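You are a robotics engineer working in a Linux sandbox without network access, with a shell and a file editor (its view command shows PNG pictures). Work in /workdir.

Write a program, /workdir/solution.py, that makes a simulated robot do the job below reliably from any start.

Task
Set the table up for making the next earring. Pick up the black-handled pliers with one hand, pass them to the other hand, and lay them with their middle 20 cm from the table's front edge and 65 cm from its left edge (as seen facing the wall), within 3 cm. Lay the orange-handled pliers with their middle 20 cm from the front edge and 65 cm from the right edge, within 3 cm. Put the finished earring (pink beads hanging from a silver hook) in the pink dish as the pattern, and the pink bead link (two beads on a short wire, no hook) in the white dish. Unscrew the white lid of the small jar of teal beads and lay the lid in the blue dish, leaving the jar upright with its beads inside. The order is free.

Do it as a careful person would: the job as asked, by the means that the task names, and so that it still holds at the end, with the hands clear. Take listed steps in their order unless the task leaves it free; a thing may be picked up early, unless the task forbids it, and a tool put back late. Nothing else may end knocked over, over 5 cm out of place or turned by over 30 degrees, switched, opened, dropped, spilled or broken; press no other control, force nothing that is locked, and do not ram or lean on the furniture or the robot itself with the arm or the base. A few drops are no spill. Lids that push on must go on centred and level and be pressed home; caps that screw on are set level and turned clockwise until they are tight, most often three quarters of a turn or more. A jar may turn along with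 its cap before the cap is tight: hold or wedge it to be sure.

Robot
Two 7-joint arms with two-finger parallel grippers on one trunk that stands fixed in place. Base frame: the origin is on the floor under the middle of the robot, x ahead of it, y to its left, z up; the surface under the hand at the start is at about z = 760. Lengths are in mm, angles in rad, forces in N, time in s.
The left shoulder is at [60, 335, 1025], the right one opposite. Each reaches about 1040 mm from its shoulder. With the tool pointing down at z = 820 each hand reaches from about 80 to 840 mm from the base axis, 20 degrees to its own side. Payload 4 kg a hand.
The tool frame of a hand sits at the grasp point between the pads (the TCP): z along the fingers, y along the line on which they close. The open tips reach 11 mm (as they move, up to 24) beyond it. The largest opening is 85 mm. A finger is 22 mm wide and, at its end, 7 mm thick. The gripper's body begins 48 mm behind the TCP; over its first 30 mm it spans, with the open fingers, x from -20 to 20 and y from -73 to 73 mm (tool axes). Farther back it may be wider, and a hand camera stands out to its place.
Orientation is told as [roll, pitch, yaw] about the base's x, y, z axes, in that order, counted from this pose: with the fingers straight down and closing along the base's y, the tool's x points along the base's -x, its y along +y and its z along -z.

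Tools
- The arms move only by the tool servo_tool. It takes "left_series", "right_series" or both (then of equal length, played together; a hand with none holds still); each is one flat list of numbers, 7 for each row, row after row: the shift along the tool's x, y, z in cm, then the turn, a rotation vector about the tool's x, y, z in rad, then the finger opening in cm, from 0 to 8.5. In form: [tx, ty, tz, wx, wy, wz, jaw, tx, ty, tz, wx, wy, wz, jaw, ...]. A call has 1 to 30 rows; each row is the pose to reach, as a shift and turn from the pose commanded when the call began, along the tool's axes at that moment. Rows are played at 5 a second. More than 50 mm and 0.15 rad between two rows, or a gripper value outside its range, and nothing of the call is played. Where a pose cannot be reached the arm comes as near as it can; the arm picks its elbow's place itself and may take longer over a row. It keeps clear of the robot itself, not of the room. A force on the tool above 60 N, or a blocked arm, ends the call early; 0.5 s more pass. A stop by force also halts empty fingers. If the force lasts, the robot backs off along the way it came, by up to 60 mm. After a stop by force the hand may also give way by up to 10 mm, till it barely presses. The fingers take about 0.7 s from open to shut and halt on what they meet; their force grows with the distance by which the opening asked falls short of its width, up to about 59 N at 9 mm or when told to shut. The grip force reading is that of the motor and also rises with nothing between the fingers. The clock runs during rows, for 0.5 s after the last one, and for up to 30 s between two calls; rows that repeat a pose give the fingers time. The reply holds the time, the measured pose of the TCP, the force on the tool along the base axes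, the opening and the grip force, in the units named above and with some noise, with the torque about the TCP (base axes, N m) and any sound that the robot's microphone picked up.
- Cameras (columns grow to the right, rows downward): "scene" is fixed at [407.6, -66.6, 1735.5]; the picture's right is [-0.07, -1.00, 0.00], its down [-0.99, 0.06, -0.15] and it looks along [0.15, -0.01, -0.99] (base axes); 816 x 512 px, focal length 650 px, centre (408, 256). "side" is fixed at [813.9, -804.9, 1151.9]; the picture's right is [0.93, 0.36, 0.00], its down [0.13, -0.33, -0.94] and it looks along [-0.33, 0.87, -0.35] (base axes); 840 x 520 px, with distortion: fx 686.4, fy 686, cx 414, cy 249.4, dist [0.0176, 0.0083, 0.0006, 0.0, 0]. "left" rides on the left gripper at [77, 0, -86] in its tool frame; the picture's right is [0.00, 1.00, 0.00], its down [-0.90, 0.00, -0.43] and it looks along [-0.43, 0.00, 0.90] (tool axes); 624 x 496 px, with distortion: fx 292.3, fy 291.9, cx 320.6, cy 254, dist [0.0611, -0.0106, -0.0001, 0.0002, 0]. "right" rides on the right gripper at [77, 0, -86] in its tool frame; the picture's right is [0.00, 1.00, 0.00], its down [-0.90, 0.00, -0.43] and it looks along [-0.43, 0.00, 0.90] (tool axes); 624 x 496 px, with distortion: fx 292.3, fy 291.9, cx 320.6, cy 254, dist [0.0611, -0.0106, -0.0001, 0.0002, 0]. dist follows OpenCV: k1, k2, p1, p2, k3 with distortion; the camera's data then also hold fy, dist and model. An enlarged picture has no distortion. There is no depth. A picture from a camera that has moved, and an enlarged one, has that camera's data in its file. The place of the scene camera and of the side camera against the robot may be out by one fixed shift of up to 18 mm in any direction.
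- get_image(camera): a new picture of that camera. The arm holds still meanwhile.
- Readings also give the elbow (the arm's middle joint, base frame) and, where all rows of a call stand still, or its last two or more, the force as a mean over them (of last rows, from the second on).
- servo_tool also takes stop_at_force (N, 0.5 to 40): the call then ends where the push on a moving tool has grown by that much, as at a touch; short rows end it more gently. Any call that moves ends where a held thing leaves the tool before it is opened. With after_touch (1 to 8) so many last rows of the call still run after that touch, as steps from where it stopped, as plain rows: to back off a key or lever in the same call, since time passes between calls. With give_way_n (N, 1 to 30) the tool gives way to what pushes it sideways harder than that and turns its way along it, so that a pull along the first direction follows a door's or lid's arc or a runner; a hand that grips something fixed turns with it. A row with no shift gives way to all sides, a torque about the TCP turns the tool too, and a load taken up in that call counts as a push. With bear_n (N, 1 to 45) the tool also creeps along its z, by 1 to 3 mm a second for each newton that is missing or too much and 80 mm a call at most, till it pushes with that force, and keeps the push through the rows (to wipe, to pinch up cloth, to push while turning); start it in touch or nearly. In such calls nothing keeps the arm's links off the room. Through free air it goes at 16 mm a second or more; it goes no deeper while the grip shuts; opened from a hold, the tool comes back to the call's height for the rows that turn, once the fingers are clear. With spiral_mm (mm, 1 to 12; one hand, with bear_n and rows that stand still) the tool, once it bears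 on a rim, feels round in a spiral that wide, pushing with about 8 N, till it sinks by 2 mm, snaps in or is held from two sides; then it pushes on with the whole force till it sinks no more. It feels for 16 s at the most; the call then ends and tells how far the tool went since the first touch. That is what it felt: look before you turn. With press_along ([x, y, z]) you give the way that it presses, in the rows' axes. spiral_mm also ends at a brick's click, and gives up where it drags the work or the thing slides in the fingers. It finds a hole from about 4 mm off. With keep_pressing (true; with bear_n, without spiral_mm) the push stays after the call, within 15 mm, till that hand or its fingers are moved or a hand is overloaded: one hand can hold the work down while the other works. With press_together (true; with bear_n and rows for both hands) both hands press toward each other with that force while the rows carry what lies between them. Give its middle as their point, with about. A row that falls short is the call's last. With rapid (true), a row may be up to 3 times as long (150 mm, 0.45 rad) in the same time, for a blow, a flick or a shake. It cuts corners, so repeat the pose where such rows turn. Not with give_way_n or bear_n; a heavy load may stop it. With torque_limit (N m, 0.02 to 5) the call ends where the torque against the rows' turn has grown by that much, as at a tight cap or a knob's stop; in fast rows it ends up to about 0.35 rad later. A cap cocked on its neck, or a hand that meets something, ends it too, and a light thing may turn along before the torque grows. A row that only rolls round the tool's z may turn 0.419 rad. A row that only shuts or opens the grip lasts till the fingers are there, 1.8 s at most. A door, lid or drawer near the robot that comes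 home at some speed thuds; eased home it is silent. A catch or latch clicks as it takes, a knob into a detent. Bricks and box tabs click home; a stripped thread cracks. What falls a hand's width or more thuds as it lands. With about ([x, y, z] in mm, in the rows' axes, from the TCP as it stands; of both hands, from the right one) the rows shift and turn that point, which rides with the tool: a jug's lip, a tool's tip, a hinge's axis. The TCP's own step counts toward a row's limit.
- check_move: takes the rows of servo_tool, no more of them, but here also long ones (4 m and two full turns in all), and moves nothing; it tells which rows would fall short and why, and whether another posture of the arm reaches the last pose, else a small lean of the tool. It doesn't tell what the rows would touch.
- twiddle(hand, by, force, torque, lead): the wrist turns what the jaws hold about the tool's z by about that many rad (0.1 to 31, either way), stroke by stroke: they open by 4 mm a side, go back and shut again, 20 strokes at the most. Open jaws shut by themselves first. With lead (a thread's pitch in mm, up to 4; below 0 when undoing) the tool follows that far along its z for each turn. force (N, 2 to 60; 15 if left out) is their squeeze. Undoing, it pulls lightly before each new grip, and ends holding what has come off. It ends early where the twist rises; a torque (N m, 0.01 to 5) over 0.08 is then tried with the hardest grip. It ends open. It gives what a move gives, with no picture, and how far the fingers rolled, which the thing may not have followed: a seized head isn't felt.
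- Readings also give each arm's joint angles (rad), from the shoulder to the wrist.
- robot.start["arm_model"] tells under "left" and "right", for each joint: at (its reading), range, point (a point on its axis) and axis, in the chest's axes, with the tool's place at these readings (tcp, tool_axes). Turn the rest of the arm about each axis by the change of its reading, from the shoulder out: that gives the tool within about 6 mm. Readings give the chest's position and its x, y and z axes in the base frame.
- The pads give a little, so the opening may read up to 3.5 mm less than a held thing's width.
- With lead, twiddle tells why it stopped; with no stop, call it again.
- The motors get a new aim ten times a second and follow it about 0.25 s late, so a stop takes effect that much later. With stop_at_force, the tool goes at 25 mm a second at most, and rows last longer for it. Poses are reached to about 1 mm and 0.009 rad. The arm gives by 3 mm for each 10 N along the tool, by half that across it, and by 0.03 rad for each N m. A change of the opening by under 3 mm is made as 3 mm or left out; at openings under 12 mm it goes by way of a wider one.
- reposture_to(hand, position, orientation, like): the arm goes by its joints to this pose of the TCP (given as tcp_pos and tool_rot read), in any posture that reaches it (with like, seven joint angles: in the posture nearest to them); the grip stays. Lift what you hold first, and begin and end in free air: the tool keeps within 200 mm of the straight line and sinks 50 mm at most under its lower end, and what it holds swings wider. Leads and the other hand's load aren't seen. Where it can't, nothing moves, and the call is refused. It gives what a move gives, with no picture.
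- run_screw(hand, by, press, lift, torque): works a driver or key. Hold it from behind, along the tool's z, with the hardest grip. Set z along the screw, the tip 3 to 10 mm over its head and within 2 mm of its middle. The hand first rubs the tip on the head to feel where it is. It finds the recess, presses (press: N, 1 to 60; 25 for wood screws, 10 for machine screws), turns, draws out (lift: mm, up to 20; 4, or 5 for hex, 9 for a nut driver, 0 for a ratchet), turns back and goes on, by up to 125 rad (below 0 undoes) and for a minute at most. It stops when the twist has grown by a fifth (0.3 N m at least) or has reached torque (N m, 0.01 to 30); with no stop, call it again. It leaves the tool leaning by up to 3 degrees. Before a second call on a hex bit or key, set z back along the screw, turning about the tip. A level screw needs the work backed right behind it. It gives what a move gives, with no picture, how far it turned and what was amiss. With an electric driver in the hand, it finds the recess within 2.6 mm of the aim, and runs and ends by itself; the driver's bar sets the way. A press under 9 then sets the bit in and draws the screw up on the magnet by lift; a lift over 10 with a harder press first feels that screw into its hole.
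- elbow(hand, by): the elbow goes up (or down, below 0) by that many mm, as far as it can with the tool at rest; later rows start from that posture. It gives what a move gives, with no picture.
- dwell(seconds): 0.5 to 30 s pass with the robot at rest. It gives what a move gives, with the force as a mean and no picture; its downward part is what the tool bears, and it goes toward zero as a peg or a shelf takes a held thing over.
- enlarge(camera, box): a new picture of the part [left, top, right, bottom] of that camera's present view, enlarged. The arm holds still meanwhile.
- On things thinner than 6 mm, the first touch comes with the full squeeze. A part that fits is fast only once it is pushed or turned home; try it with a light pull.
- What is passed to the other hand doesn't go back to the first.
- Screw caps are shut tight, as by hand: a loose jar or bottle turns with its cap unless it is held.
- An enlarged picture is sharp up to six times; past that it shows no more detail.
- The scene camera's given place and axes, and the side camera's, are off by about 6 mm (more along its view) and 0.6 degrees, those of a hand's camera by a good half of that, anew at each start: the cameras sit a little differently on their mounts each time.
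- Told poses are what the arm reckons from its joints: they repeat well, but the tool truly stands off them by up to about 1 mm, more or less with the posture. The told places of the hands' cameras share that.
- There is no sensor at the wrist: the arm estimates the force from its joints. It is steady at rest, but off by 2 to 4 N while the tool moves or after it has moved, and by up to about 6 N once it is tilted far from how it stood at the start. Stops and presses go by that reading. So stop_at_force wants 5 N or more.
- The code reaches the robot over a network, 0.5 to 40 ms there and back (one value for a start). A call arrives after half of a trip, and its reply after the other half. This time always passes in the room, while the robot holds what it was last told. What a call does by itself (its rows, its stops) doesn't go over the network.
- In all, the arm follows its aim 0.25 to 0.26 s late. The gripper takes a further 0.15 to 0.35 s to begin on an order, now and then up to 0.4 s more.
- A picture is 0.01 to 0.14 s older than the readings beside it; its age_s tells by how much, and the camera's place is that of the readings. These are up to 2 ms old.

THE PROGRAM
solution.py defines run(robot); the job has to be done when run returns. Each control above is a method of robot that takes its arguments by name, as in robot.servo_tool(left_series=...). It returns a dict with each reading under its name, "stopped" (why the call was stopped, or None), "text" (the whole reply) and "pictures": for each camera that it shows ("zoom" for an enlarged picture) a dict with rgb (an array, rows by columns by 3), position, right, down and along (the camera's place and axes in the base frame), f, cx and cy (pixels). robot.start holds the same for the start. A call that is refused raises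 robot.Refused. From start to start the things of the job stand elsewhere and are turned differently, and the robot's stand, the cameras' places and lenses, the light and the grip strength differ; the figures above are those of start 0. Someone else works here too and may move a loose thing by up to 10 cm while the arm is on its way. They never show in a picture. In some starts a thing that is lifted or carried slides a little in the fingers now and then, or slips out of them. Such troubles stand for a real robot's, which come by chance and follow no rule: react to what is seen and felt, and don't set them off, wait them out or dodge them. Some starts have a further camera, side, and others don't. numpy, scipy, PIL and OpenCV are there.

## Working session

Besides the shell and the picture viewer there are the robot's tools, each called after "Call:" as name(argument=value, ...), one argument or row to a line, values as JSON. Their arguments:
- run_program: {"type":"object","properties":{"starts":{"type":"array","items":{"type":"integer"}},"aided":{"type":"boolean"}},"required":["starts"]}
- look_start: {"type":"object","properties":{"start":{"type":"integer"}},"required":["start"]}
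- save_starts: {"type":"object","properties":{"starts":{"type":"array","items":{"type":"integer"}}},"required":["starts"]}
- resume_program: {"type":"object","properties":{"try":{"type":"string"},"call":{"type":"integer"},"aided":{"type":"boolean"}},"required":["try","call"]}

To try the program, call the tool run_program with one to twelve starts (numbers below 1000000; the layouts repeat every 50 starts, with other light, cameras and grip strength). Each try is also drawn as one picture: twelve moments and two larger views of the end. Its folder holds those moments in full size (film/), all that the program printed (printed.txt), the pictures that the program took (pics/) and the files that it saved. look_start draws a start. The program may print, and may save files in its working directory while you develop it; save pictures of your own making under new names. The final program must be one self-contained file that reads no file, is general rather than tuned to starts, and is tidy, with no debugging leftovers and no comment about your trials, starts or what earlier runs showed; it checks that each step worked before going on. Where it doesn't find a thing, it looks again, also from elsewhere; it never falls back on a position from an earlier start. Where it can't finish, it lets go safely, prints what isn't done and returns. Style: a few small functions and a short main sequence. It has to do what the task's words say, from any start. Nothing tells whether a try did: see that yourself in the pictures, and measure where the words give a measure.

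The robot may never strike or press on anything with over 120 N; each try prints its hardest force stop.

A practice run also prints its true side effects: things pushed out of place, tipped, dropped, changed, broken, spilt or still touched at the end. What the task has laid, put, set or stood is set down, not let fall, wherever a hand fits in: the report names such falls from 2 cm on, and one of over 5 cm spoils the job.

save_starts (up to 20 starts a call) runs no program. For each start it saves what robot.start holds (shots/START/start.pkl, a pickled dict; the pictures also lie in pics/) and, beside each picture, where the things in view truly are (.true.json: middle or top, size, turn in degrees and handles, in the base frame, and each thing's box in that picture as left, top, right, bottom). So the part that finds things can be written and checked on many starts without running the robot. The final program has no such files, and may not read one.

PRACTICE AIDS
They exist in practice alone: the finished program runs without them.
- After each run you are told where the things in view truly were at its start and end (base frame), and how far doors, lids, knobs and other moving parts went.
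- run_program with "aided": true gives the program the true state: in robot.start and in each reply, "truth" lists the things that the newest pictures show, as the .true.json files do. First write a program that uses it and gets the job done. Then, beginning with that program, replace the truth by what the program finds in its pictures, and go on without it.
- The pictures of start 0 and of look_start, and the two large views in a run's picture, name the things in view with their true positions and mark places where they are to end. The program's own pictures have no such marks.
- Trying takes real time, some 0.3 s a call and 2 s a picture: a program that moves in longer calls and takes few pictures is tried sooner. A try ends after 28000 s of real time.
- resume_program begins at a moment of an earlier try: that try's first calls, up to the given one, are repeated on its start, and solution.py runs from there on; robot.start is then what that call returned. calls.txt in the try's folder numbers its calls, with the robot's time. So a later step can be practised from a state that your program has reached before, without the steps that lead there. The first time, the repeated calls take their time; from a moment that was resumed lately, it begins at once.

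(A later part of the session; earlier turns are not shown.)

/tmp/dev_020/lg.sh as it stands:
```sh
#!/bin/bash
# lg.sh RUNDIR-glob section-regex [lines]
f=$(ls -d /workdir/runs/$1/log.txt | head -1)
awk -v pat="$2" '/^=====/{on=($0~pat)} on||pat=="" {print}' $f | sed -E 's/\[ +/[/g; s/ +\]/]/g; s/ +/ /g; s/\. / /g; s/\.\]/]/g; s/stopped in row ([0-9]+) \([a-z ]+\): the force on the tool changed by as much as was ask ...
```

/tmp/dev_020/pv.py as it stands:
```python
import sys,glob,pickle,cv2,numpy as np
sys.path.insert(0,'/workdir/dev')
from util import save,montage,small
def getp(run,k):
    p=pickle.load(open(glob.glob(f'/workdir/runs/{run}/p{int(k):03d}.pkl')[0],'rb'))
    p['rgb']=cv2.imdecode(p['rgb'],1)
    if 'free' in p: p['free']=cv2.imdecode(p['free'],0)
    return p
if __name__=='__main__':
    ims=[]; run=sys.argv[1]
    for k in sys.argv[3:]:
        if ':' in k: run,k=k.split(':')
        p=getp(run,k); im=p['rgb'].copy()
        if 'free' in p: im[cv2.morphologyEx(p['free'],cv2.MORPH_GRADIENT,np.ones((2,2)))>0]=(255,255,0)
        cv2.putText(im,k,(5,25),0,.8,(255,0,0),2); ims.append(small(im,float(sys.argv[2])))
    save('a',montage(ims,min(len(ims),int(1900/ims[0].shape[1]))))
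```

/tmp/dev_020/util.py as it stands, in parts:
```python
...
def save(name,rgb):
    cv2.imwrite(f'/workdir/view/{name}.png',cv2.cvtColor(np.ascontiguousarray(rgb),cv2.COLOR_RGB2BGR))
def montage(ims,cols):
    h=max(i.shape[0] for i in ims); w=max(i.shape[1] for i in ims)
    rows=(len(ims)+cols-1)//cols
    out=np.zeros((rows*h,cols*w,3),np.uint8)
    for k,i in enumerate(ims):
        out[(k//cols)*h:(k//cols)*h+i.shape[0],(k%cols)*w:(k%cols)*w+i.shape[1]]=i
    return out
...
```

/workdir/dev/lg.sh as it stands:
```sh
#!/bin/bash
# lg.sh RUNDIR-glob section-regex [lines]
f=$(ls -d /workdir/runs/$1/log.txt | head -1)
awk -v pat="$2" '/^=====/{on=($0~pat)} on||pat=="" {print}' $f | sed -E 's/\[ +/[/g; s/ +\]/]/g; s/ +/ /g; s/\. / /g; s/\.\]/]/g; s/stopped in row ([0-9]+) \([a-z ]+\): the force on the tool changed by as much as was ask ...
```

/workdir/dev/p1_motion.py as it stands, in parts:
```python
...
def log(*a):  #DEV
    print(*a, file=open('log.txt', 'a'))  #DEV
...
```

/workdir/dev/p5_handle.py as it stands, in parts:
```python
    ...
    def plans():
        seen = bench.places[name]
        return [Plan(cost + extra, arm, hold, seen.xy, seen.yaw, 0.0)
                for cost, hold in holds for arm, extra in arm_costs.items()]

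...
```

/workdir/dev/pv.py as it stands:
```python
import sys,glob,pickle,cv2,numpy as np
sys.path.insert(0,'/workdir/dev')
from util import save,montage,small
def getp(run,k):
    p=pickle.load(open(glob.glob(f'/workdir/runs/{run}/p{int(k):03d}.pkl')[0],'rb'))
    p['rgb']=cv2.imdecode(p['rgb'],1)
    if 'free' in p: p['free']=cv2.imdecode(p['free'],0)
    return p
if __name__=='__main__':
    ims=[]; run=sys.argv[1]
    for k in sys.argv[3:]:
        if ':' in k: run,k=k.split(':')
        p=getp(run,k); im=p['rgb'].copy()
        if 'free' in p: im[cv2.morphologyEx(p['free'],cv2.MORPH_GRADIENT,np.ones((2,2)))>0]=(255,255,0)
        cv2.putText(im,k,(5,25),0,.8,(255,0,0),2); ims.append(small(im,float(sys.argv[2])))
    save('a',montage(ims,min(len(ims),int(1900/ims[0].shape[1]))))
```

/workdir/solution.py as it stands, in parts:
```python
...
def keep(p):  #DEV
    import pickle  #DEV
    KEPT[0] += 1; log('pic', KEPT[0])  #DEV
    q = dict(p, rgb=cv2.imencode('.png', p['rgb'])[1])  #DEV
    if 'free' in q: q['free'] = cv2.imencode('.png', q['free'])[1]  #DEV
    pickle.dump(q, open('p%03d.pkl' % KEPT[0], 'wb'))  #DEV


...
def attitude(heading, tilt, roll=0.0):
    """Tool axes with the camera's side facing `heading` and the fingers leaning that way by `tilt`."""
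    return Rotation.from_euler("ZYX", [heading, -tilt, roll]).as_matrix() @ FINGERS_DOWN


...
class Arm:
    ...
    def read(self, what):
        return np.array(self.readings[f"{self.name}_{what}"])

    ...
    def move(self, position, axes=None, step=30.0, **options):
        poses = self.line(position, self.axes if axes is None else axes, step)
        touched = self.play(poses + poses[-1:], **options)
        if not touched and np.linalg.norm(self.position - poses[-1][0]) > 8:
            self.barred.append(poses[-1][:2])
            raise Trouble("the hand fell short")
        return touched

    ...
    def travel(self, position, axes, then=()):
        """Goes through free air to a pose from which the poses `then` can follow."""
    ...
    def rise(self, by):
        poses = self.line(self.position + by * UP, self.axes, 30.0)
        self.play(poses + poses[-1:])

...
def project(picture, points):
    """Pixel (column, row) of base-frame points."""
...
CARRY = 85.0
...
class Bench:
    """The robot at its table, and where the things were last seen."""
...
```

```bash
cd /workdir/dev; W=150 ./lg.sh 022_start1429 "earring" | sed -n 1,60p; grep -i -E "earring|bead drop" ../runs/022_start1429/*.txt | cut -c1-200 | head
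```

```text
===== put the earring in the pink dish
pic 10
 35.2 left [736.6 118 869.6] [-0.6 -1.1 -0.4] [-18 31 -0] F [-0.8 1.3 -1] T [-0.19 -0.24 -0.1] jaw 85.2 0.0 [0.82 0.5 -0.61] 
pic 11
glance left [841 86] []
pic 12
spot earring [([823.4, 85.8], 9, 0.99)]
plan 1.71 left [-4.9 -0.5 0] [0.25 0.45 5.7 16.5] [823.4 85.8] 9
 38.2 left [731.2 47.7 871] [-0.8 0.4 1] [23 26 -0] F [-0.9 1.7 -0.7] T [-0.17 -0.14 -0.12] jaw 85.2 0.1 [0.68 1.03 -1.27] 
pic 13
glance left [823 86] []
pic 14
spot earring [([824.2, 85.8], 9, 0.96)]
plan 1.68 left [-4.9 -0.5 0] [0.25 0.45 5.7 16.5] [824.2 85.8] 9
 40.9 left [818.7 84.3 870.9] [-0.1 0 -0.7] [24 26 0] F [-1.6 1.3 0] T [-0.02 -0.31 0.01] jaw 16.8 0.0 [0.62 1.22 -1.01] 
 41.9 left [818.3 84.1 826] [-0.5 -0.2 -0.6] [24 26 0] F [-2 0.2 0.5] T [0.05 -0.22 0.05] jaw 16.8 0.0 [0.63 1.12 -1.06] 
 46.1 left [818.2 84.4 786.4] [-0.6 0.1 5.5] [24 26 0] F [-0.5 1.3 1.2] T [-0.04 0.02 0.1] jaw 16.8 0.1 [0.63 1.05 -1.09] TOUCH 17 
 47.0 left [818.4 84.2 786.4] [0.2 -0.2 -0.3] [24 26 0] F [-0.2 1 0.4] T [-0.02 0.02 0.09] jaw 16.8 0.0 [0.63 1.05 -1.09] 
 48.7 left [818.3 84.1 786.5] [-0.1 -0.1 0.1] [24 26 0] F [-0.1 1 0] T [-0.02 0.02 0.09] jaw 5.6 57.1 [0.63 1.05 -1.09] 
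 50.0 left [818.8 84.2 871.8] [0.5 0.1 0.3] [24 26 0] F [-0.8 0.6 1.2] T [-0.06 -0.07 0.09] jaw 5.6 56.6 [0.59 1.22 -1] 
plan 0.62 left [-4.9 -0.5 0] [0.25 0.55 5.7 16.5] [723.7 -209.5] -60
 51.5 left [753 4.2 871.8] [108.1 131.9 -1.2] [-2 28 -0] F [-0.2 0.4 0.1] T [0.06 -0.05 0.03] jaw 2.0 0.2 [0.66 0.82 -0.85] stopped in row 4 (left han
TROUBLE stopped in row 4 (left hand): the held thing left the tool; the commanded pose is now the measured one
 55.8 left [429.2 570.3 1040.1] [-0.8 0.3 0.1] [69 25 0] F [-0.6 0.6 -0.2] T [-0.08 -0.11 0.06] jaw 85.2 0.0 [0.39 0.9 -1.03] 
 59.7 left [681.6 38.8 871.1] [1.9 -0.4 1.1] [-25 20 -0] F [-1.3 0.2 -1.2] T [0.01 -0.2 0.09] jaw 85.2 0.1 [0.51 0.77 -0.33] 
pic 15
glance left [753 4] [('white dish', [628.1, -111.1], 0.53)]
spot earring []
 64.2 left [429 570.5 1040.8] [-1 0.5 0.8] [69 25 0] F [-0.2 0.5 -0.6] T [0.06 -0.08 0.03] jaw 85.2 0.1 [0.38 0.91 -1.03] 
pic 16
 69.6 left [629.5 167.1 869.9] [0.7 -0.9 -0.1] [-16 20 0] F [0.2 1.7 -1.2] T [-0.2 0.02 -0.02] jaw 85.2 0.0 [0.43 0.56 -0.34] 
pic 17
glance left [707 145] []
pic 18
pic 19
pic 20
pic 21
spot earring []
 72.3 left [593.4 277.7 870.4] [-0.5 0.8 0.4] [-6 20 0] F [-0.1 2.5 -0.2] T [-0.29 -0.03 -0.05] jaw 85.2 0.0 [0.43 0.44 -0.38] 
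pic 22
glance left [675 268] []
pic 23
pic 24
pic 25
spot earring []
 74.3 left [628.3 273.6 869.5] [0.4 -0.2 -0.5] [-7 20 0] F [-2 1.5 0.2] T [-0.18 -0.2 -0.05] jaw 85.2 0.1 [0.42 0.52 -0.34] 
pic 26
glance left [709 265] []
pic 27
pic 28
spot earring []
 76.0 left [615.6 304.1 869.9] [0 -0.5 -0.1] [-3 20 -0] F [-0.5 0.9 -0.5] T [-0.05 -0.07 0.1] jaw 85.2 0.1 [0.41 0.47 -0.35] 
pic 29
glance left [697 300] []
pic 30
pic 31
pic 32
pic 33
spot earring []
 80.0 left [370.8 104.3 869.6] [-1 0.8 -0.4] [43 20 0] F [-0.3 0.4 -0.9] T [0 -0.1 0.15] jaw 85.2 0.1 [0.34 0.73 -1.88] 
../runs/022_start1429/log.txt:===== put the earring in the pink dish
../runs/022_start1429/log.txt:spot earring [([823.4, 85.8], 9, 0.99)]
../runs/022_start1429/log.txt:spot earring [([824.2, 85.8], 9, 0.96)]
../runs/022_start1429/log.txt:spot earring []
../runs/022_start1429/log.txt:spot earring []
../runs/022_start1429/log.txt:spot earring []
../runs/022_start1429/log.txt:spot earring []
../runs/022_start1429/log.txt:spot earring []
../runs/022_start1429/log.txt:spot earring []
../runs/022_start1429/log.txt:spot earring []
```

View /workdir/runs/022_start1429/film.png

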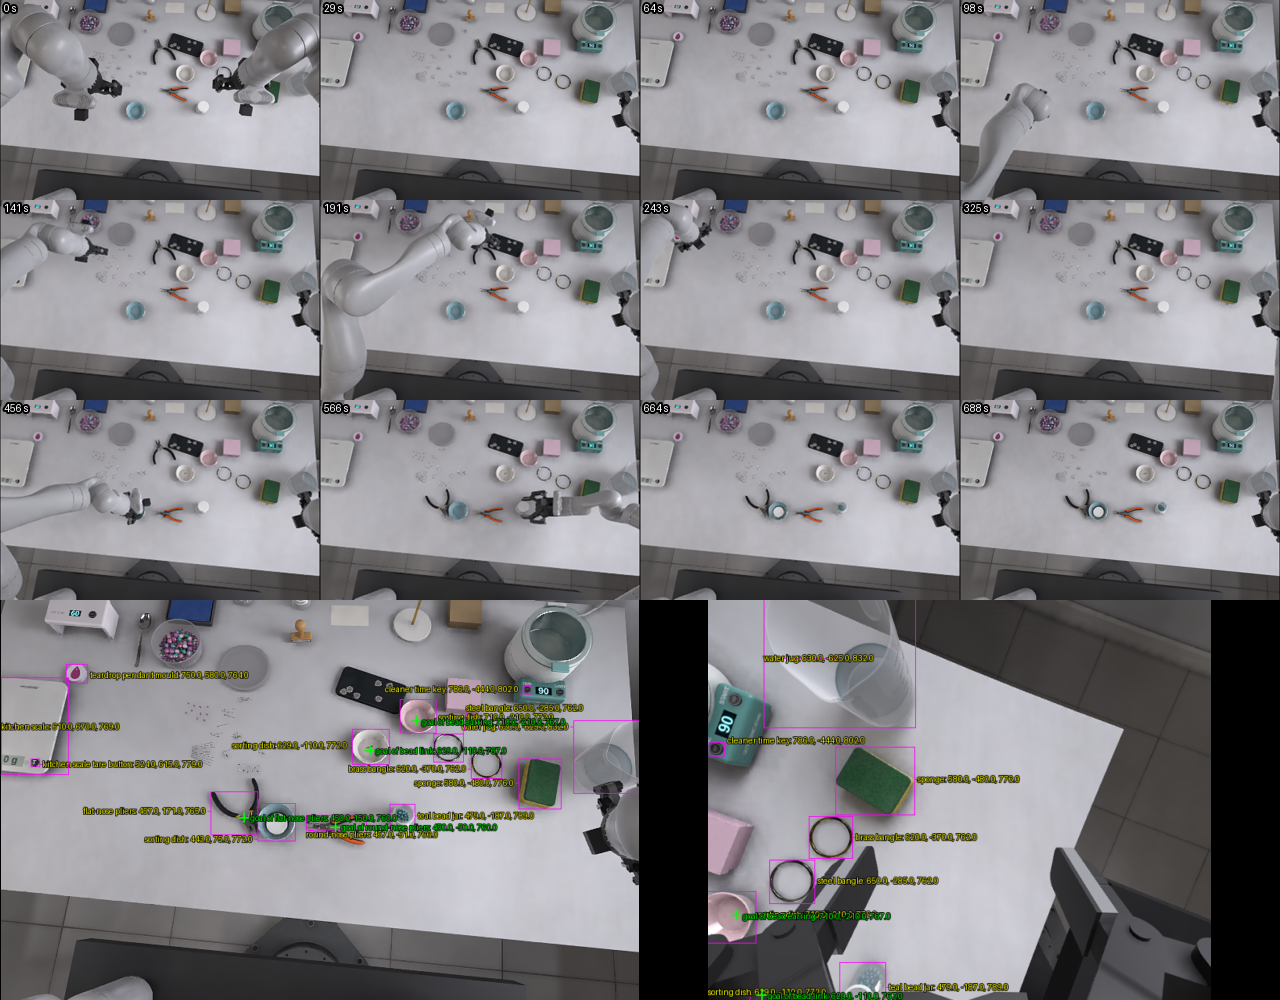

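```bash
cd /workdir/dev; python - <<'E'
import sys; sys.path.insert(0,'/workdir')
from pv import *
import solution as S
run='022_start1429'
import os
ks=[]
for k in range(10,400):
    if not glob.glob(f'/workdir/runs/{run}/p{k:03d}.pkl'): break
    p=getp(run,k)
    if p['f']<400 and p['position'][2]<1100:
        uv=S.project(p,np.array([750,-10,760.]))
        if 60<uv[0]<560 and 20<uv[1]<330: ks.append(k)
print(ks)
a=getp(run,13)['rgb']; b=getp(run,15)['rgb']
save('a',np.hstack([cv2.resize(x,None,fx=1.5,fy=1.5,interpolation=cv2.INTER_CUBIC) for x in (a,b)]))
E
```

```text
[11, 13, 15, 17, 41, 42, 55, 57, 68, 84, 97, 128, 129, 141, 143, 157, 158, 159, 172, 173, 174]
```

View /workdir/view/a.png

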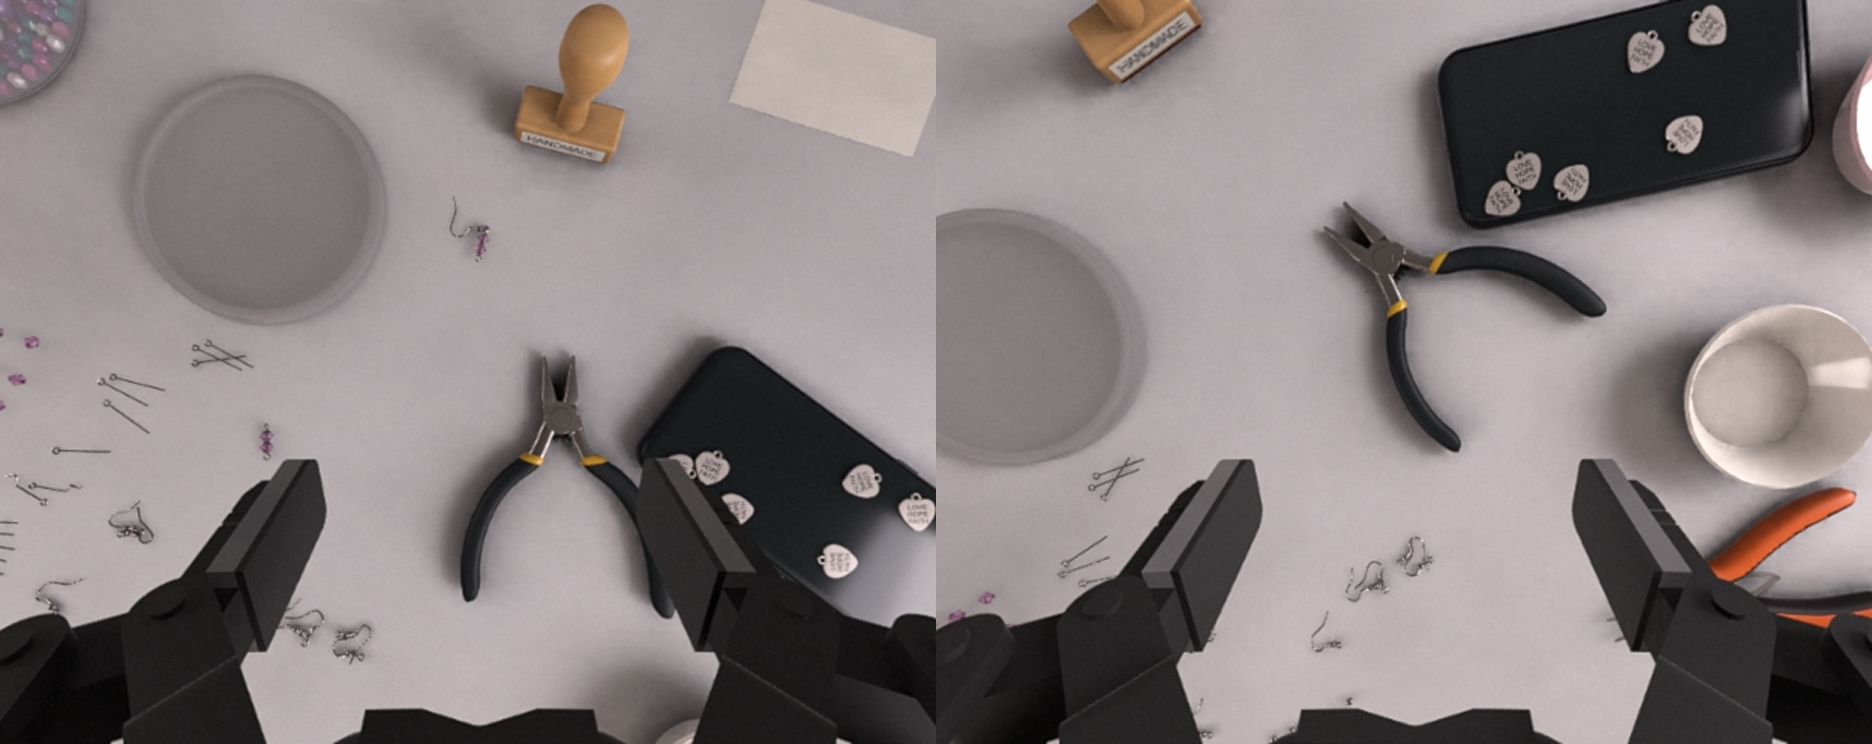

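```bash
cd /workdir/dev; python - <<'E'
import sys; sys.path.insert(0,'/workdir')
from pv import *
run='022_start1429'
sc=[k for k in range(1,400) if glob.glob(f'/workdir/runs/{run}/p{k:03d}.pkl') and getp(run,k)['position'][2]>1500]
print(sc)
a=getp(run,sc[1])['rgb'].astype(np.float32); b=getp(run,sc[2])['rgb'].astype(np.float32); c=getp(run,sc[3])['rgb'].astype(np.float32)
d=cv2.GaussianBlur((b+c)/2-a,(0,0),1.0); m=np.abs(d).max(2)
from scipy import ndimage
mx=ndimage.maximum_filter(m,15)
for y,x in sorted(zip(*np.nonzero((m==mx)&(m>7))),key=lambda t:-m[t])[:12]: print(x,y,m[y,x].round(),d[y,x].round())
save('a',np.hstack([b.astype(np.uint8),np.clip(128+d*8,0,255).astype(np.uint8)]))
E
```

```text
[9, 10, 16, 67, 107, 184, 192]
775 321 70.0 [66. 66. 70.]
763 291 66.0 [-66. -64. -66.]
764 324 63.0 [61. 62. 63.]
807 347 63.0 [63. 62. 63.]
750 295 62.0 [-62. -60. -62.]
795 240 61.0 [59. 58. 61.]
765 253 60.0 [-58. -58. -60.]
370 79 51.0 [38. 51. 42.]
814 337 50.0 [-49. -49. -50.]
807 246 48.0 [-44. -44. -48.]
810 361 47.0 [46. 46. 47.]
770 279 46.0 [-45. -45. -46.]
```

View /workdir/view/a.png

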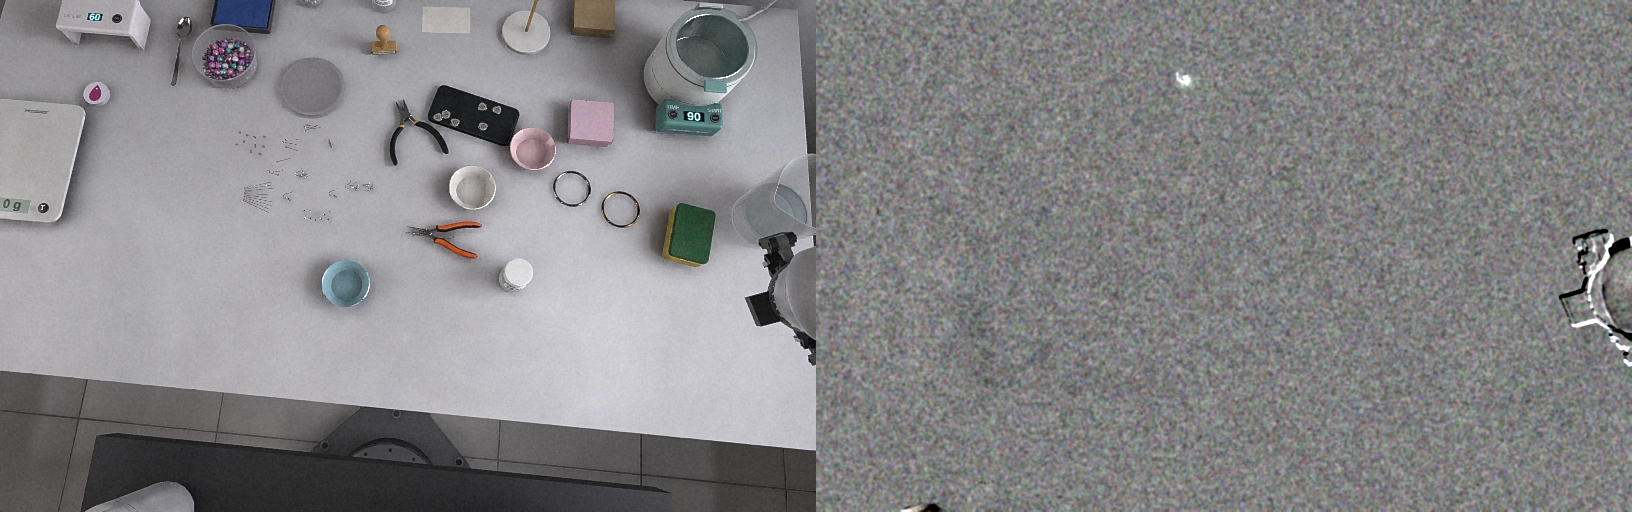

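```bash
cd /workdir/dev; cat > t24.py <<'E'
import glob,re,numpy as np,sys
n=0
for f in sorted(glob.glob('/workdir/runs/01[2-9]_*/log.txt')+glob.glob('/workdir/runs/02*/log.txt')):
    L=[re.sub(r'\s+',' ',l.replace('[',' [ ').replace(']',' ] ')).strip() for l in open(f)]
    sec='';grip=None;plans=[]
    for i,l in enumerate(L):
        if l.startswith('====='): sec=l
        if 'earring' not in sec and 'link' not in sec: continue
        if l.startswith('plan'): plans.append(l)
        m=re.search(r'jaw ([\d.]+) ([\d.]+)',l)
        if m and 5<float(m[1])<7 and float(m[2])>8:
            if grip is None: n+=1; grip=(i,plans[-1],l)
        elif m and grip:
            if 'left the tool' in l:
                v=[float(x) for x in re.findall(r'-?\d+\.?\d*',grip[1])]
                g=re.search(r'jaw ([\d.]+) ([\d.]+)',grip[2])
                pos=re.findall(r'-?\d+\.?\d*',l)
                nxt=next((x for x in L[i:] if re.match(r'spot (earring|link) \[ \(',x)),'')
                q=re.findall(r'-?\d+\.?\d*',nxt)[:2]
                print(f.split('/')[3],sec.split()[3],'tilt',v[5],'turn',v[4],'corner',v[1:3],'F',g[2],'dt %.1f'%(float(pos[0])-float(grip[2].split()[0])),'at',pos[1:4],'found',nxt.split()[1:2],q, 'dist',np.hypot(float(q[0])-float(pos[1]),float(q[1])-float(pos[2])).round() if q else None)
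            grip=None
print(n)
E
python t24.py
```

```text
015_start7 earring tilt 0.65 turn 0.5 corner [-4.2, -0.6] F 59.8 dt 3.2 at ['761.', '123.3', '872.5'] found ['earring'] ['798.5', '119.2'] dist 38.0
020_start809 earring tilt 0.45 turn 0.0 corner [-5.0, 0.0] F 23.5 dt 3.5 at ['689.7', '-112.2', '873.'] found ['earring'] ['830.4', '15.3'] dist 190.0
020_start809 earring tilt 0.45 turn 3.14 corner [-1.0, -0.0] F 20.3 dt 6.4 at ['796.2', '-199.6', '873.5'] found ['earring'] ['741.7', '-178.5'] dist 58.0
022_start1429 earring tilt 0.45 turn 0.25 corner [-4.9, -0.5] F 57.1 dt 2.8 at ['753.', '4.2', '871.8'] found ['link'] ['692.9', '144.8'] dist 153.0
182
```

```bash
cd /workdir/dev; awk '$2>38 && $2<66' ../runs/022_start1429/calls.txt; grep -n PAD_CORNER p*.py; cat build.py; ls ../runs/022_start1429/film | head -20
```

```text
32 38.2 s servo_tool
33 38.2 s check_move
34 38.2 s get_image
35 38.7 s enlarge
36 39.1 s check_move
37 40.9 s servo_tool
38 40.9 s check_move
39 41.9 s servo_tool
40 46.1 s servo_tool
41 47.0 s servo_tool
42 48.7 s servo_tool
43 50.0 s servo_tool
44 50.2 s check_move
45 51.5 s servo_tool
46 51.6 s check_move
47 55.8 s servo_tool
48 55.8 s check_move
49 59.7 s servo_tool
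50 59.7 s get_image
51 60.3 s check_move
52 64.2 s servo_tool
53 64.2 s get_image
p1_motion.py:18:PAD_CORNER = 4.0
p2_vision.py:35:    x = PAD_CORNER * np.cos(arc) + np.sign(np.cos(arc)) * (11 - PAD_CORNER)
p2_vision.py:36:    z = tip_reach(opening) - PAD_CORNER * (1 - np.sin(arc))
import sys,os
only=[a for a in sys.argv[1:] if a!='final']
s=''.join(open(f'/workdir/dev/{f}').read() for f in sorted(os.listdir('/workdir/dev')) if f[0]=='p' and f[1].isdigit() and f.endswith('.py'))
if 'final' in sys.argv:
    s=''.join(l for l in s.splitlines(True) if '#DEV' not in l)
    while '\n\n\n\n' in s: s=s.replace('\n\n\n\n','\n\n\n')
else: s=s.replace('ONLY = []','ONLY = %r'%only)
open('/workdir/solution.py','w').write(s); compile(s,'s','exec'); print(len(s.splitlines()),'lines')
00_0s.png
01_29s.png
02_64s.png
03_98s.png
04_141s.png
05_191s.png
06_243s.png
07_325s.png
08_456s.png
09_566s.png
10_664s.png
11_688s.png
```

```bash
cd /workdir/dev; python build.py; cat >> ../solution.py <<'E'


def run(robot):
    bench = Bench(robot)
    def tell(r):
        for t in r.get("truth", []):
            if any(w in str(t)[:80] for w in ("earring", "bead drop")): print(t)
    tell(robot.start)
    for cam in ("scene", "side", "left", "right"):
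        try: r = robot.get_image(camera=cam); tell(r); keep(r["pictures"][cam])
        except Exception as e: print(cam, e)
    arm = bench.arms[0]
    for p, h, t in (((650, 350, 1000), 0.3, 1.1), ((700, 100, 1000), 0, 1.1), ((700, -100, 1000), -0.3, 1.1), ((780, 100, 900), 0, 1.1)):
        arm.travel(np.array(p, float), attitude(h, t))
        r = robot.get_image(camera="left"); tell(r); keep(r["pictures"]["left"])
E
```

```text
1426 lines
```

Call:
resume_program(
  try="022_start1429",
  call=47,
  aided=true,
)

```text
start 1429: the program ran to its end; ended at 65 s after 16 calls; force stops 0; side effects: none; picture: runs/023_start1429/film.png
truly, at the start (base frame, mm): flat-nose pliers middle [739.0, -14.0, 765.0], turned -90.0 degrees; work table top [650.0, 50.0, 760.0], turned -90.0 degrees; round-nose pliers middle [556.0, -68.0, 766.0], turned -90.0 degrees; sorting dish middle [710.0, -210.0, 772.0], turned -90.0 degrees; bead link middle [694.0, 146.0, 763.0], turned 114.0 degrees; sorting dish middle [629.0, -110.0, 772.0], turned -177.0 degrees; teal bead jar middle [480.0, -190.0, 789.0], turned -90.0 degrees; sorting dish middle [443.0, 86.0, 772.0], turned -136.0 degrees; jar lid middle [480.0, -190.0, 815.0], turned -90.0 degrees; round-nose pliers handle middle [530.0, -72.0, 766.0], turned to -0.0 degrees (shut 0.0, open 15.0); steel bangle middle [650.0, -285.0, 762.0], turned -90.0 degrees; brass bangle middle [620.0, -370.0, 762.0], turned -90.0 degrees; ear hook middle [605.0, 126.0, 761.0], turned -29.0 degrees; sponge middle [580.0, -480.0, 776.0]; ear hook middle [621.0, 100.0, 761.0], turned -5.0 degrees; ear hook middle [633.0, 187.0, 761.0], turned -151.0 degrees
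truly, at the end (base frame, mm): flat-nose pliers middle [739.0, -14.0, 765.0], turned -90.0 degrees; work table top [650.0, 50.0, 760.0], turned -90.0 degrees; round-nose pliers middle [556.0, -68.0, 766.0], turned -90.0 degrees; sorting dish middle [710.0, -210.0, 772.0], turned -90.0 degrees; bead link middle [694.0, 146.0, 763.0], turned 114.0 degrees; sorting dish middle [629.0, -110.0, 772.0], turned -177.0 degrees; teal bead jar middle [480.0, -190.0, 789.0], turned -90.0 degrees; sorting dish middle [443.0, 86.0, 772.0], turned -136.0 degrees; rubber stamp middle [890.0, 70.0, 793.0], turned -82.0 degrees; flat-nose pliers handle middle [734.0, 25.0, 764.0], turned to -0.0 degrees (shut 0.0, open 24.0); bead tub lid middle [801.0, 192.0, 764.0], turned -90.0 degrees; heart charm middle [760.0, -41.0, 770.0], turned -172.0 degrees; heart charm middle [767.0, -55.0, 770.0], turned -93.0 degrees; heart charm middle [753.0, -72.0, 770.0], turned 25.0 degrees; jar lid middle [990.0, 80.0, 815.0], turned -90.0 degrees; bottom middle findings cabinet drawer middle [988.0, 70.0, 1006.0], slid to 0.0 (shut 0.0, open 117.0)
truly, parts that move: round-nose pliers handle turns from 0 (shut) to 15 (open) degrees: -0 at the start, -0 to -0 on the way, -0 at the end; kitchen scale tare button slides from 0 (shut) to 2 (open) mm: -0 at the start, -0 to -0 on the way, -0 at the end; flat-nose pliers handle turns from 0 (shut) to 24 (open) degrees: -0 at the start, -0 to -0 on the way, -0 at the end; bead drop turns from -125 (shut) to 125 (open) degrees: -101.7 at the start, -101.7 to -95.8 on the way, -95.8 at the end; bottom middle findings cabinet drawer slides from 0 (shut) to 117 (open) mm: 0 at the start, 0 to 0 on the way, 0 at the end
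```

```bash
cd /workdir/dev; python build.py; cat ../runs/023_start1429/printed.txt; ls ../runs/023_start1429/; python - <<'E'
from pv import *
import glob
n=len(glob.glob('/workdir/runs/023_start1429/p0*.pkl'))
ims=[getp('023_start1429',k)['rgb'] for k in range(n-3,n+1)]
save('a',montage([cv2.resize(x,None,fx=1.4,fy=1.4,interpolation=cv2.INTER_CUBIC)[:480] for x in ims],2))
E
```

```text
1426 lines
calls.txt
film
film.png
log.txt
p001.pkl
p002.pkl
p003.pkl
p004.pkl
p005.pkl
p006.pkl
p007.pkl
p008.pkl
pics
printed.txt
solution.py
```

View /workdir/view/a.png

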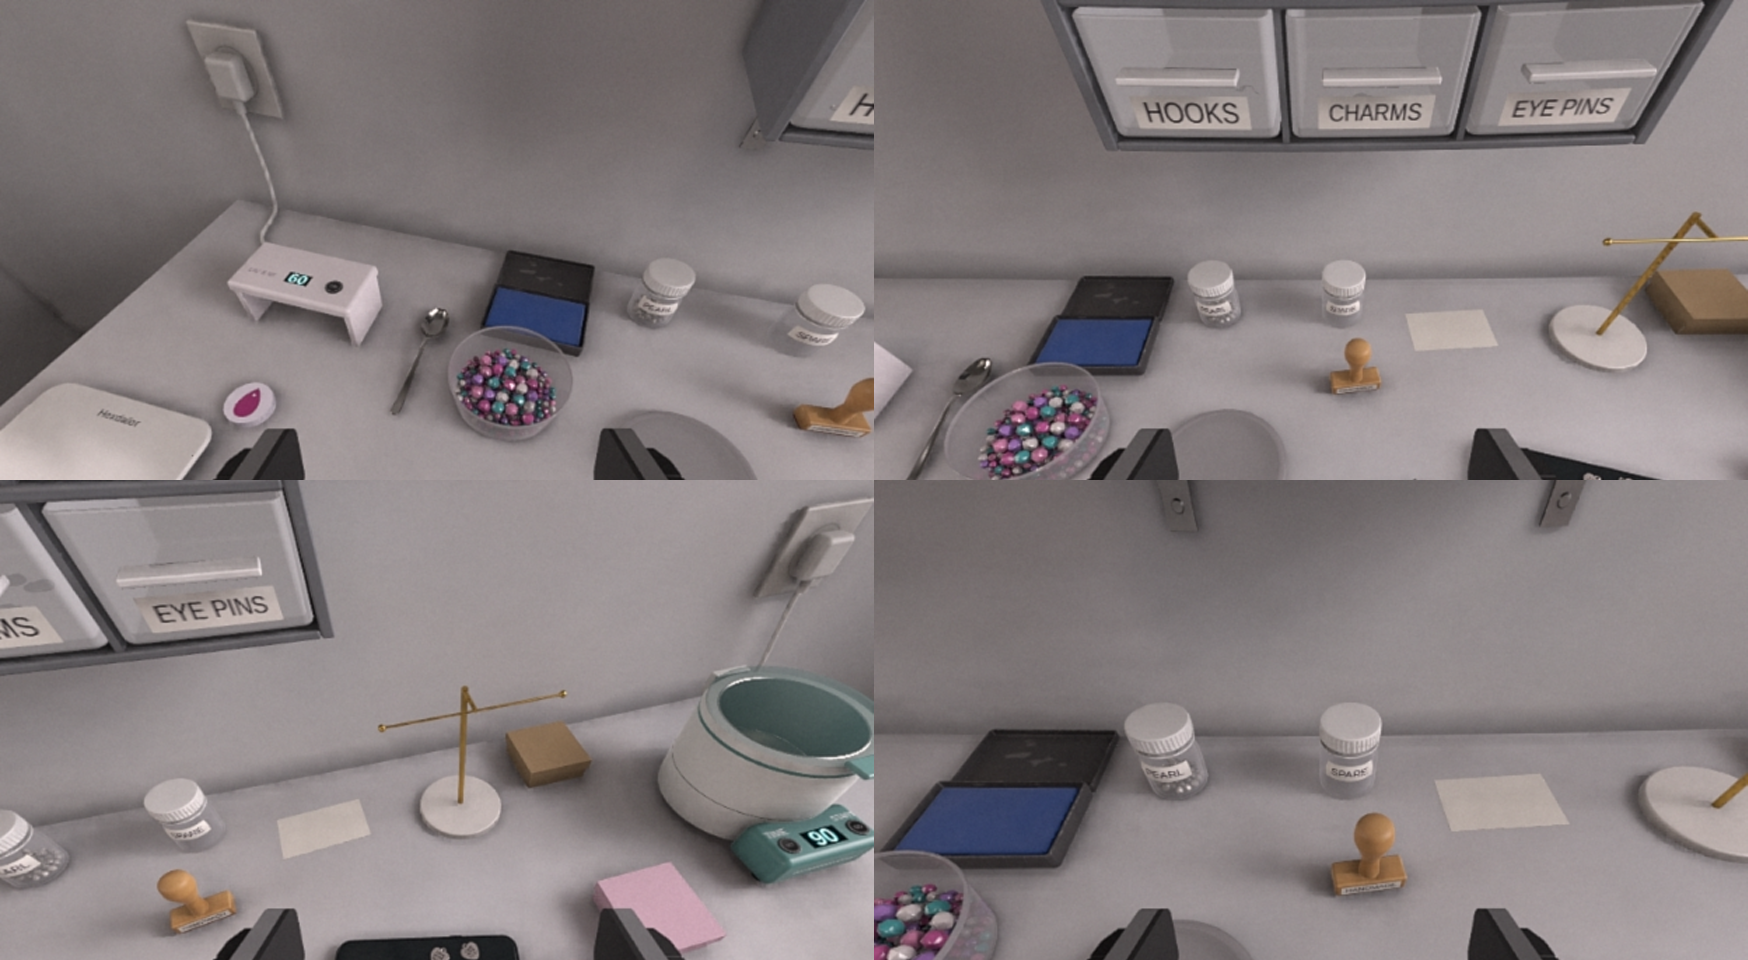

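```bash
cd /workdir/dev; python - <<'E'
from pv import *
a=getp('022_start1429',1)['rgb']; b=getp('023_start1429',3)['rgb']; s=getp('023_start1429',2)['rgb']
print(a.shape,b.shape,s.shape)
g=lambda x:np.uint8(255*(x/255.)**0.6)
top=np.hstack([cv2.resize(g(x[200:]),None,fx=1.5,fy=1.5,interpolation=cv2.INTER_CUBIC) for x in (a,b)])
s=cv2.resize(s,None,fx=1.3,fy=1.3,interpolation=cv2.INTER_CUBIC)
pad=np.zeros((s.shape[0],top.shape[1],3),np.uint8); pad[:,:s.shape[1]]=s
save('a',np.vstack([top,pad]))
E
grep -n -i "sound\|thud" ../runs/022_start1429/log.txt | head; sed -n 40,50p ../runs/022_start1429/log.txt | cut -c1-400
```

```text
(496, 624, 3) (496, 624, 3) (520, 840, 3)
plan 1.68 left [-4.9 -0.5  0. ] [ 0.25  0.45  5.7  16.5 ] [824.2  85.8] 9
    40.9 left [818.7  84.3 870.9] [-0.1  0.  -0.7] [24. 26.  0.] F [-1.6  1.3  0. ] T [-0.02 -0.31  0.01] jaw 16.8 0.0 [ 0.62  1.22 -1.01]  
    41.9 left [818.3  84.1 826. ] [-0.5 -0.2 -0.6] [24. 26.  0.] F [-2.   0.2  0.5] T [ 0.05 -0.22  0.05] jaw 16.8 0.0 [ 0.63  1.12 -1.06]  
    46.1 left [818.2  84.4 786.4] [-0.6  0.1  5.5] [24. 26.  0.] F [-0.5  1.3  1.2] T [-0.04  0.02  0.1 ] jaw 16.8 0.1 [ 0.63  1.05 -1.09] stopped in row 17 (left hand): the force on the tool changed by as much as was asked; the commanded pose now lies on the row's line, as far along as the tool got 
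    47.0 left [818.4  84.2 786.4] [ 0.2 -0.2 -0.3] [24. 26.  0.] F [-0.2  1.   0.4] T [-0.02  0.02  0.09] jaw 16.8 0.0 [ 0.63  1.05 -1.09]  
    48.7 left [818.3  84.1 786.5] [-0.1 -0.1  0.1] [24. 26.  0.] F [-0.1  1.   0. ] T [-0.02  0.02  0.09] jaw 5.6 57.1 [ 0.63  1.05 -1.09]  
    50.0 left [818.8  84.2 871.8] [0.5 0.1 0.3] [24. 26.  0.] F [-0.8  0.6  1.2] T [-0.06 -0.07  0.09] jaw 5.6 56.6 [ 0.59  1.22 -1.  ]  
plan 0.62 left [-4.9 -0.5  0. ] [ 0.25  0.55  5.7  16.5 ] [ 723.7 -209.5] -60
    51.5 left [753.    4.2 871.8] [108.1 131.9  -1.2] [-2. 28. -0.] F [-0.2  0.4  0.1] T [ 0.06 -0.05  0.03] jaw 2.0 0.2 [ 0.66  0.82 -0.85] stopped in row 4 (left hand): the held thing left the tool; the commanded pose is now the measured one 
TROUBLE stopped in row 4 (left hand): the held thing left the tool; the commanded pose is now the measured one
    55.8 left [ 429.2  570.3 1040.1] [-0.8  0.3  0.1] [69. 25.  0.] F [-0.6  0.6 -0.2] T [-0.08 -0.11  0.06] jaw 85.2 0.0 [ 0.39  0.9  -1.03]  
```

View /workdir/view/a.png

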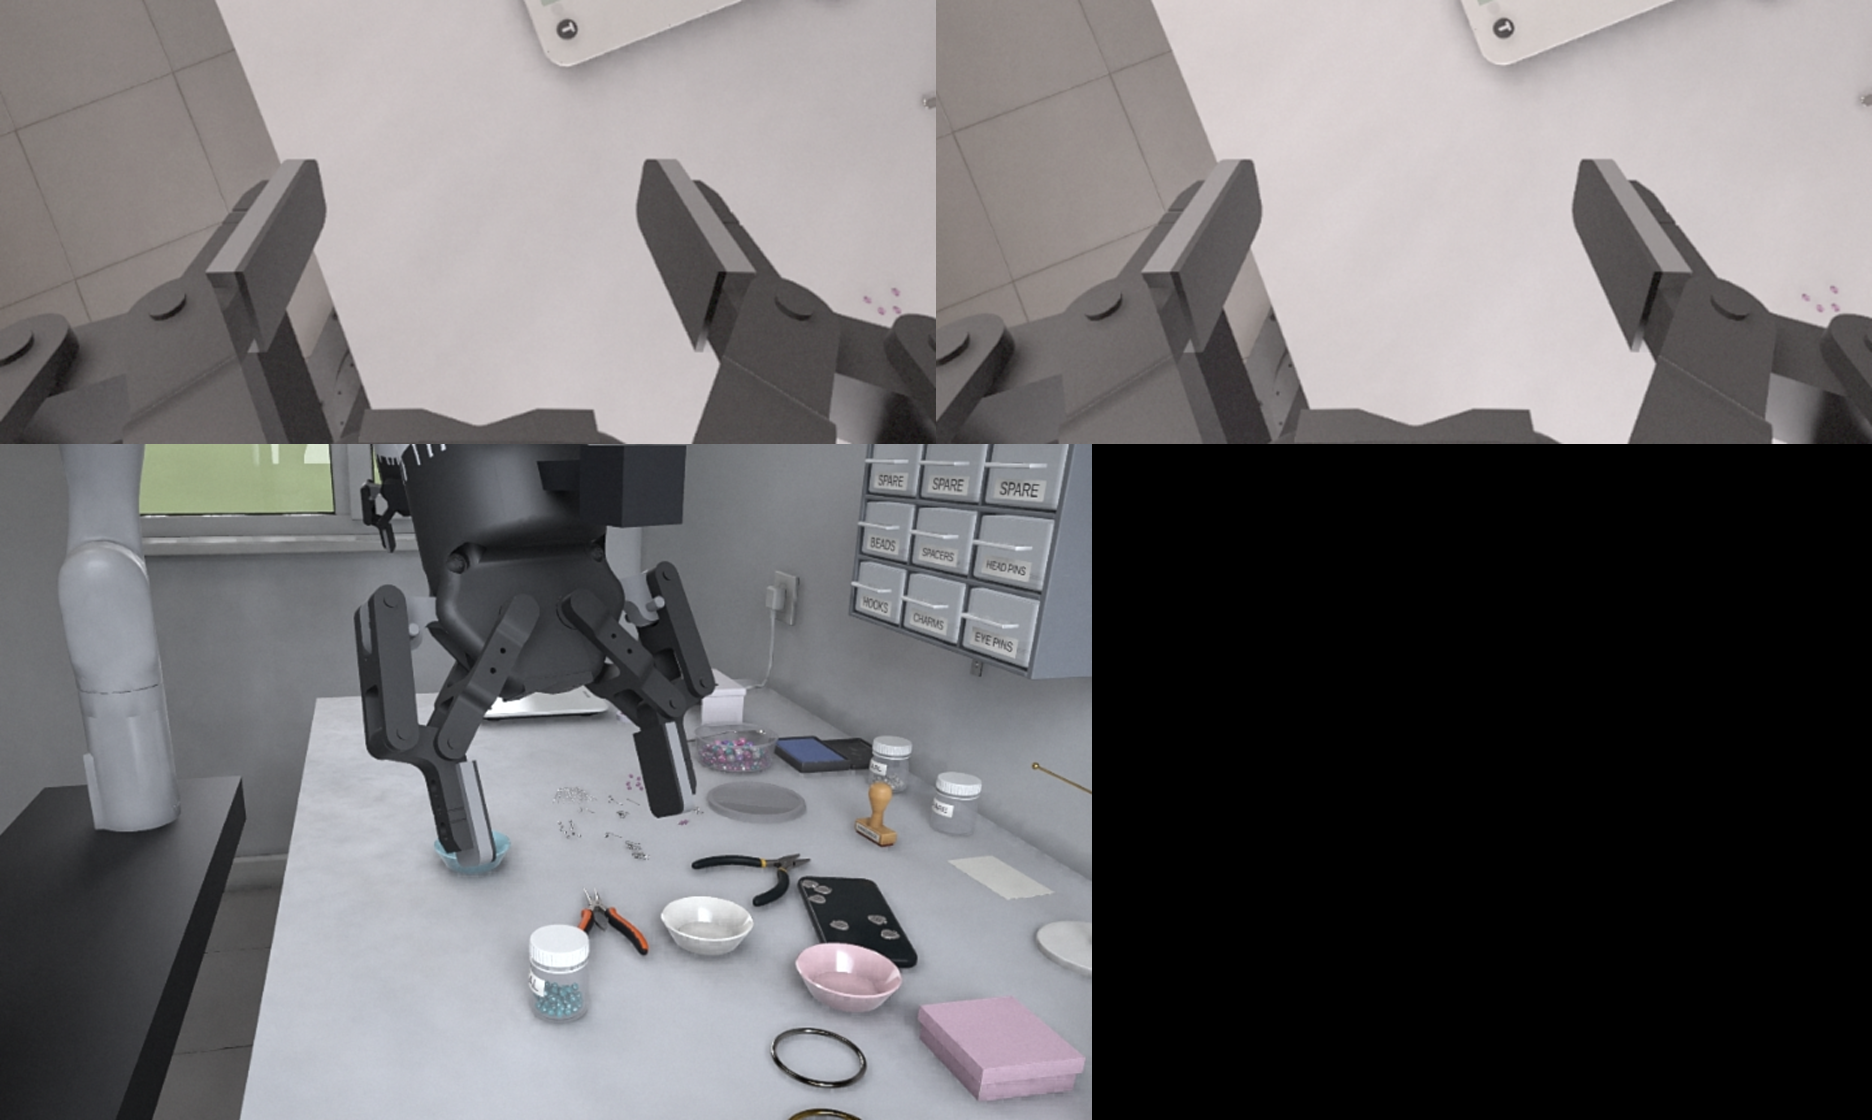

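```bash
cd /workdir/dev; cat > exp3.py <<'E'


ASK = %s
def run(robot):
    bench = Bench(robot)
    def tell(r):
        for t in r.get("truth", []):
            if any(w in str(t)[:80] for w in ("earring", "bead drop")): print(str(t)[:120])
    arm = bench.arms[0]
    arm.jaw = 16.5
    arm.grip(ASK); print(arm.read("opening"), arm.read("grip_force"))
    try:
        arm.rise(CARRY); print(arm.read("opening"), arm.read("grip_force"))
        arm.travel(np.array([644.9, -127.7, 873.0]), attitude(np.radians(-45.7), 0.55)); print(arm.read("opening"), arm.read("grip_force"))
        arm.move(np.array([720, -205, 873.0]))
        arm.move(np.array([720, 50, 873.0])); print(arm.read("opening"), arm.read("grip_force"))
    except Trouble as t:
        print(t, arm.position, arm.read("opening"), arm.readings["text"][-200:])
    r = robot.get_image(camera="left"); tell(r); keep(r["pictures"]["left"])
    arm.travel(np.array([430.0, 570, 1040]), attitude(1.2, 0.44))
    r = robot.get_image(camera="scene"); tell(r); keep(r["pictures"]["scene"])
E
python build.py; python -c "print(open('exp3.py').read()%4.3)" >> ../solution.py
```

```text
1426 lines
```

Call:
resume_program(
  try="022_start1429",
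  call=41,
  aided=true,
)

```text
start 1429: the program ran to its end; ended at 61 s after 10 calls; force stops 0; side effects: earring drop is still touched; picture: runs/024_start1429/film.png
truly, at the start (base frame, mm): flat-nose pliers middle [739.0, -14.0, 765.0], turned -90.0 degrees; work table top [650.0, 50.0, 760.0], turned -90.0 degrees; round-nose pliers middle [556.0, -68.0, 766.0], turned -90.0 degrees; sorting dish middle [710.0, -210.0, 772.0], turned -90.0 degrees; bead link middle [694.0, 146.0, 763.0], turned 114.0 degrees; sorting dish middle [629.0, -110.0, 772.0], turned -177.0 degrees; teal bead jar middle [480.0, -190.0, 789.0], turned -90.0 degrees; sorting dish middle [443.0, 86.0, 772.0], turned -136.0 degrees; jar lid middle [480.0, -190.0, 815.0], turned -90.0 degrees; round-nose pliers handle middle [530.0, -72.0, 766.0], turned to -0.0 degrees (shut 0.0, open 15.0); steel bangle middle [650.0, -285.0, 762.0], turned -90.0 degrees; brass bangle middle [620.0, -370.0, 762.0], turned -90.0 degrees; ear hook middle [605.0, 126.0, 761.0], turned -29.0 degrees; sponge middle [580.0, -480.0, 776.0]; ear hook middle [621.0, 100.0, 761.0], turned -5.0 degrees; ear hook middle [633.0, 187.0, 761.0], turned -151.0 degrees
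truly, at the end (base frame, mm): flat-nose pliers middle [739.0, -14.0, 765.0], turned -90.0 degrees; work table top [650.0, 50.0, 760.0], turned -90.0 degrees; round-nose pliers middle [556.0, -68.0, 766.0], turned -90.0 degrees; bead earring middle [439.0, 584.0, 1006.0], turned -25.0 degrees; sorting dish middle [710.0, -210.0, 772.0], turned -90.0 degrees; bead link middle [694.0, 146.0, 763.0], turned 114.0 degrees; sorting dish middle [629.0, -110.0, 772.0], turned -177.0 degrees; teal bead jar middle [480.0, -190.0, 789.0], turned -90.0 degrees; sorting dish middle [443.0, 86.0, 772.0], turned -136.0 degrees; bead drop middle [433.0, 577.0, 1016.0], turned to 8.7 degrees (shut -125.0, open 125.0); kitchen scale tare button middle [524.0, 615.0, 779.0], slid to -0.0 (shut 0.0, open 2.0); sponge middle [580.0, -480.0, 776.0]; water jug middle [630.0, -625.0, 832.0], turned -70.0 degrees; kitchen scale middle [610.0, 670.0, 769.0], turned -90.0 degrees; brass bangle middle [620.0, -370.0, 762.0], turned -90.0 degrees; jar lid middle [480.0, -190.0, 815.0], turned -90.0 degrees
truly, parts that move: round-nose pliers handle turns from 0 (shut) to 15 (open) degrees: -0 at the start, -0 to -0 on the way, -0 at the end; kitchen scale tare button slides from 0 (shut) to 2 (open) mm: -0 at the start, -0 to -0 on the way, -0 at the end; flat-nose pliers handle turns from 0 (shut) to 24 (open) degrees: -0 at the start, -0 to -0 on the way, -0 at the end; bead drop turns from -125 (shut) to 125 (open) degrees: -101.7 at the start, -101.7 to 8.7 on the way, 8.7 at the end
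5.6 56.6
5.6 56.8
4.0 55.1
3.2 54.6
{'name': 'bead earring', 'centre': [731.0, 34.0, 839.0], 'size': [20.0, 20.0, 4.0], 'yaw': -137.0, 'tilt': 88, 'foot_top
{'name': 'bead drop', 'centre': [727.0, 42.0, 849.0], 'moves': 'turns', 'axis': [0.68, -0.73, 0.03], 'pivot': [733.0, 37
{'name': 'bead earring', 'centre': [439.0, 584.0, 1006.0], 'size': [20.0, 20.0, 4.0], 'yaw': -25.0, 'tilt': 86, 'foot_to
{'name': 'bead drop', 'centre': [433.0, 577.0, 1016.0], 'moves': 'turns', 'axis': [0.42, 0.9, 0.07], 'pivot': [435.0, 58
```

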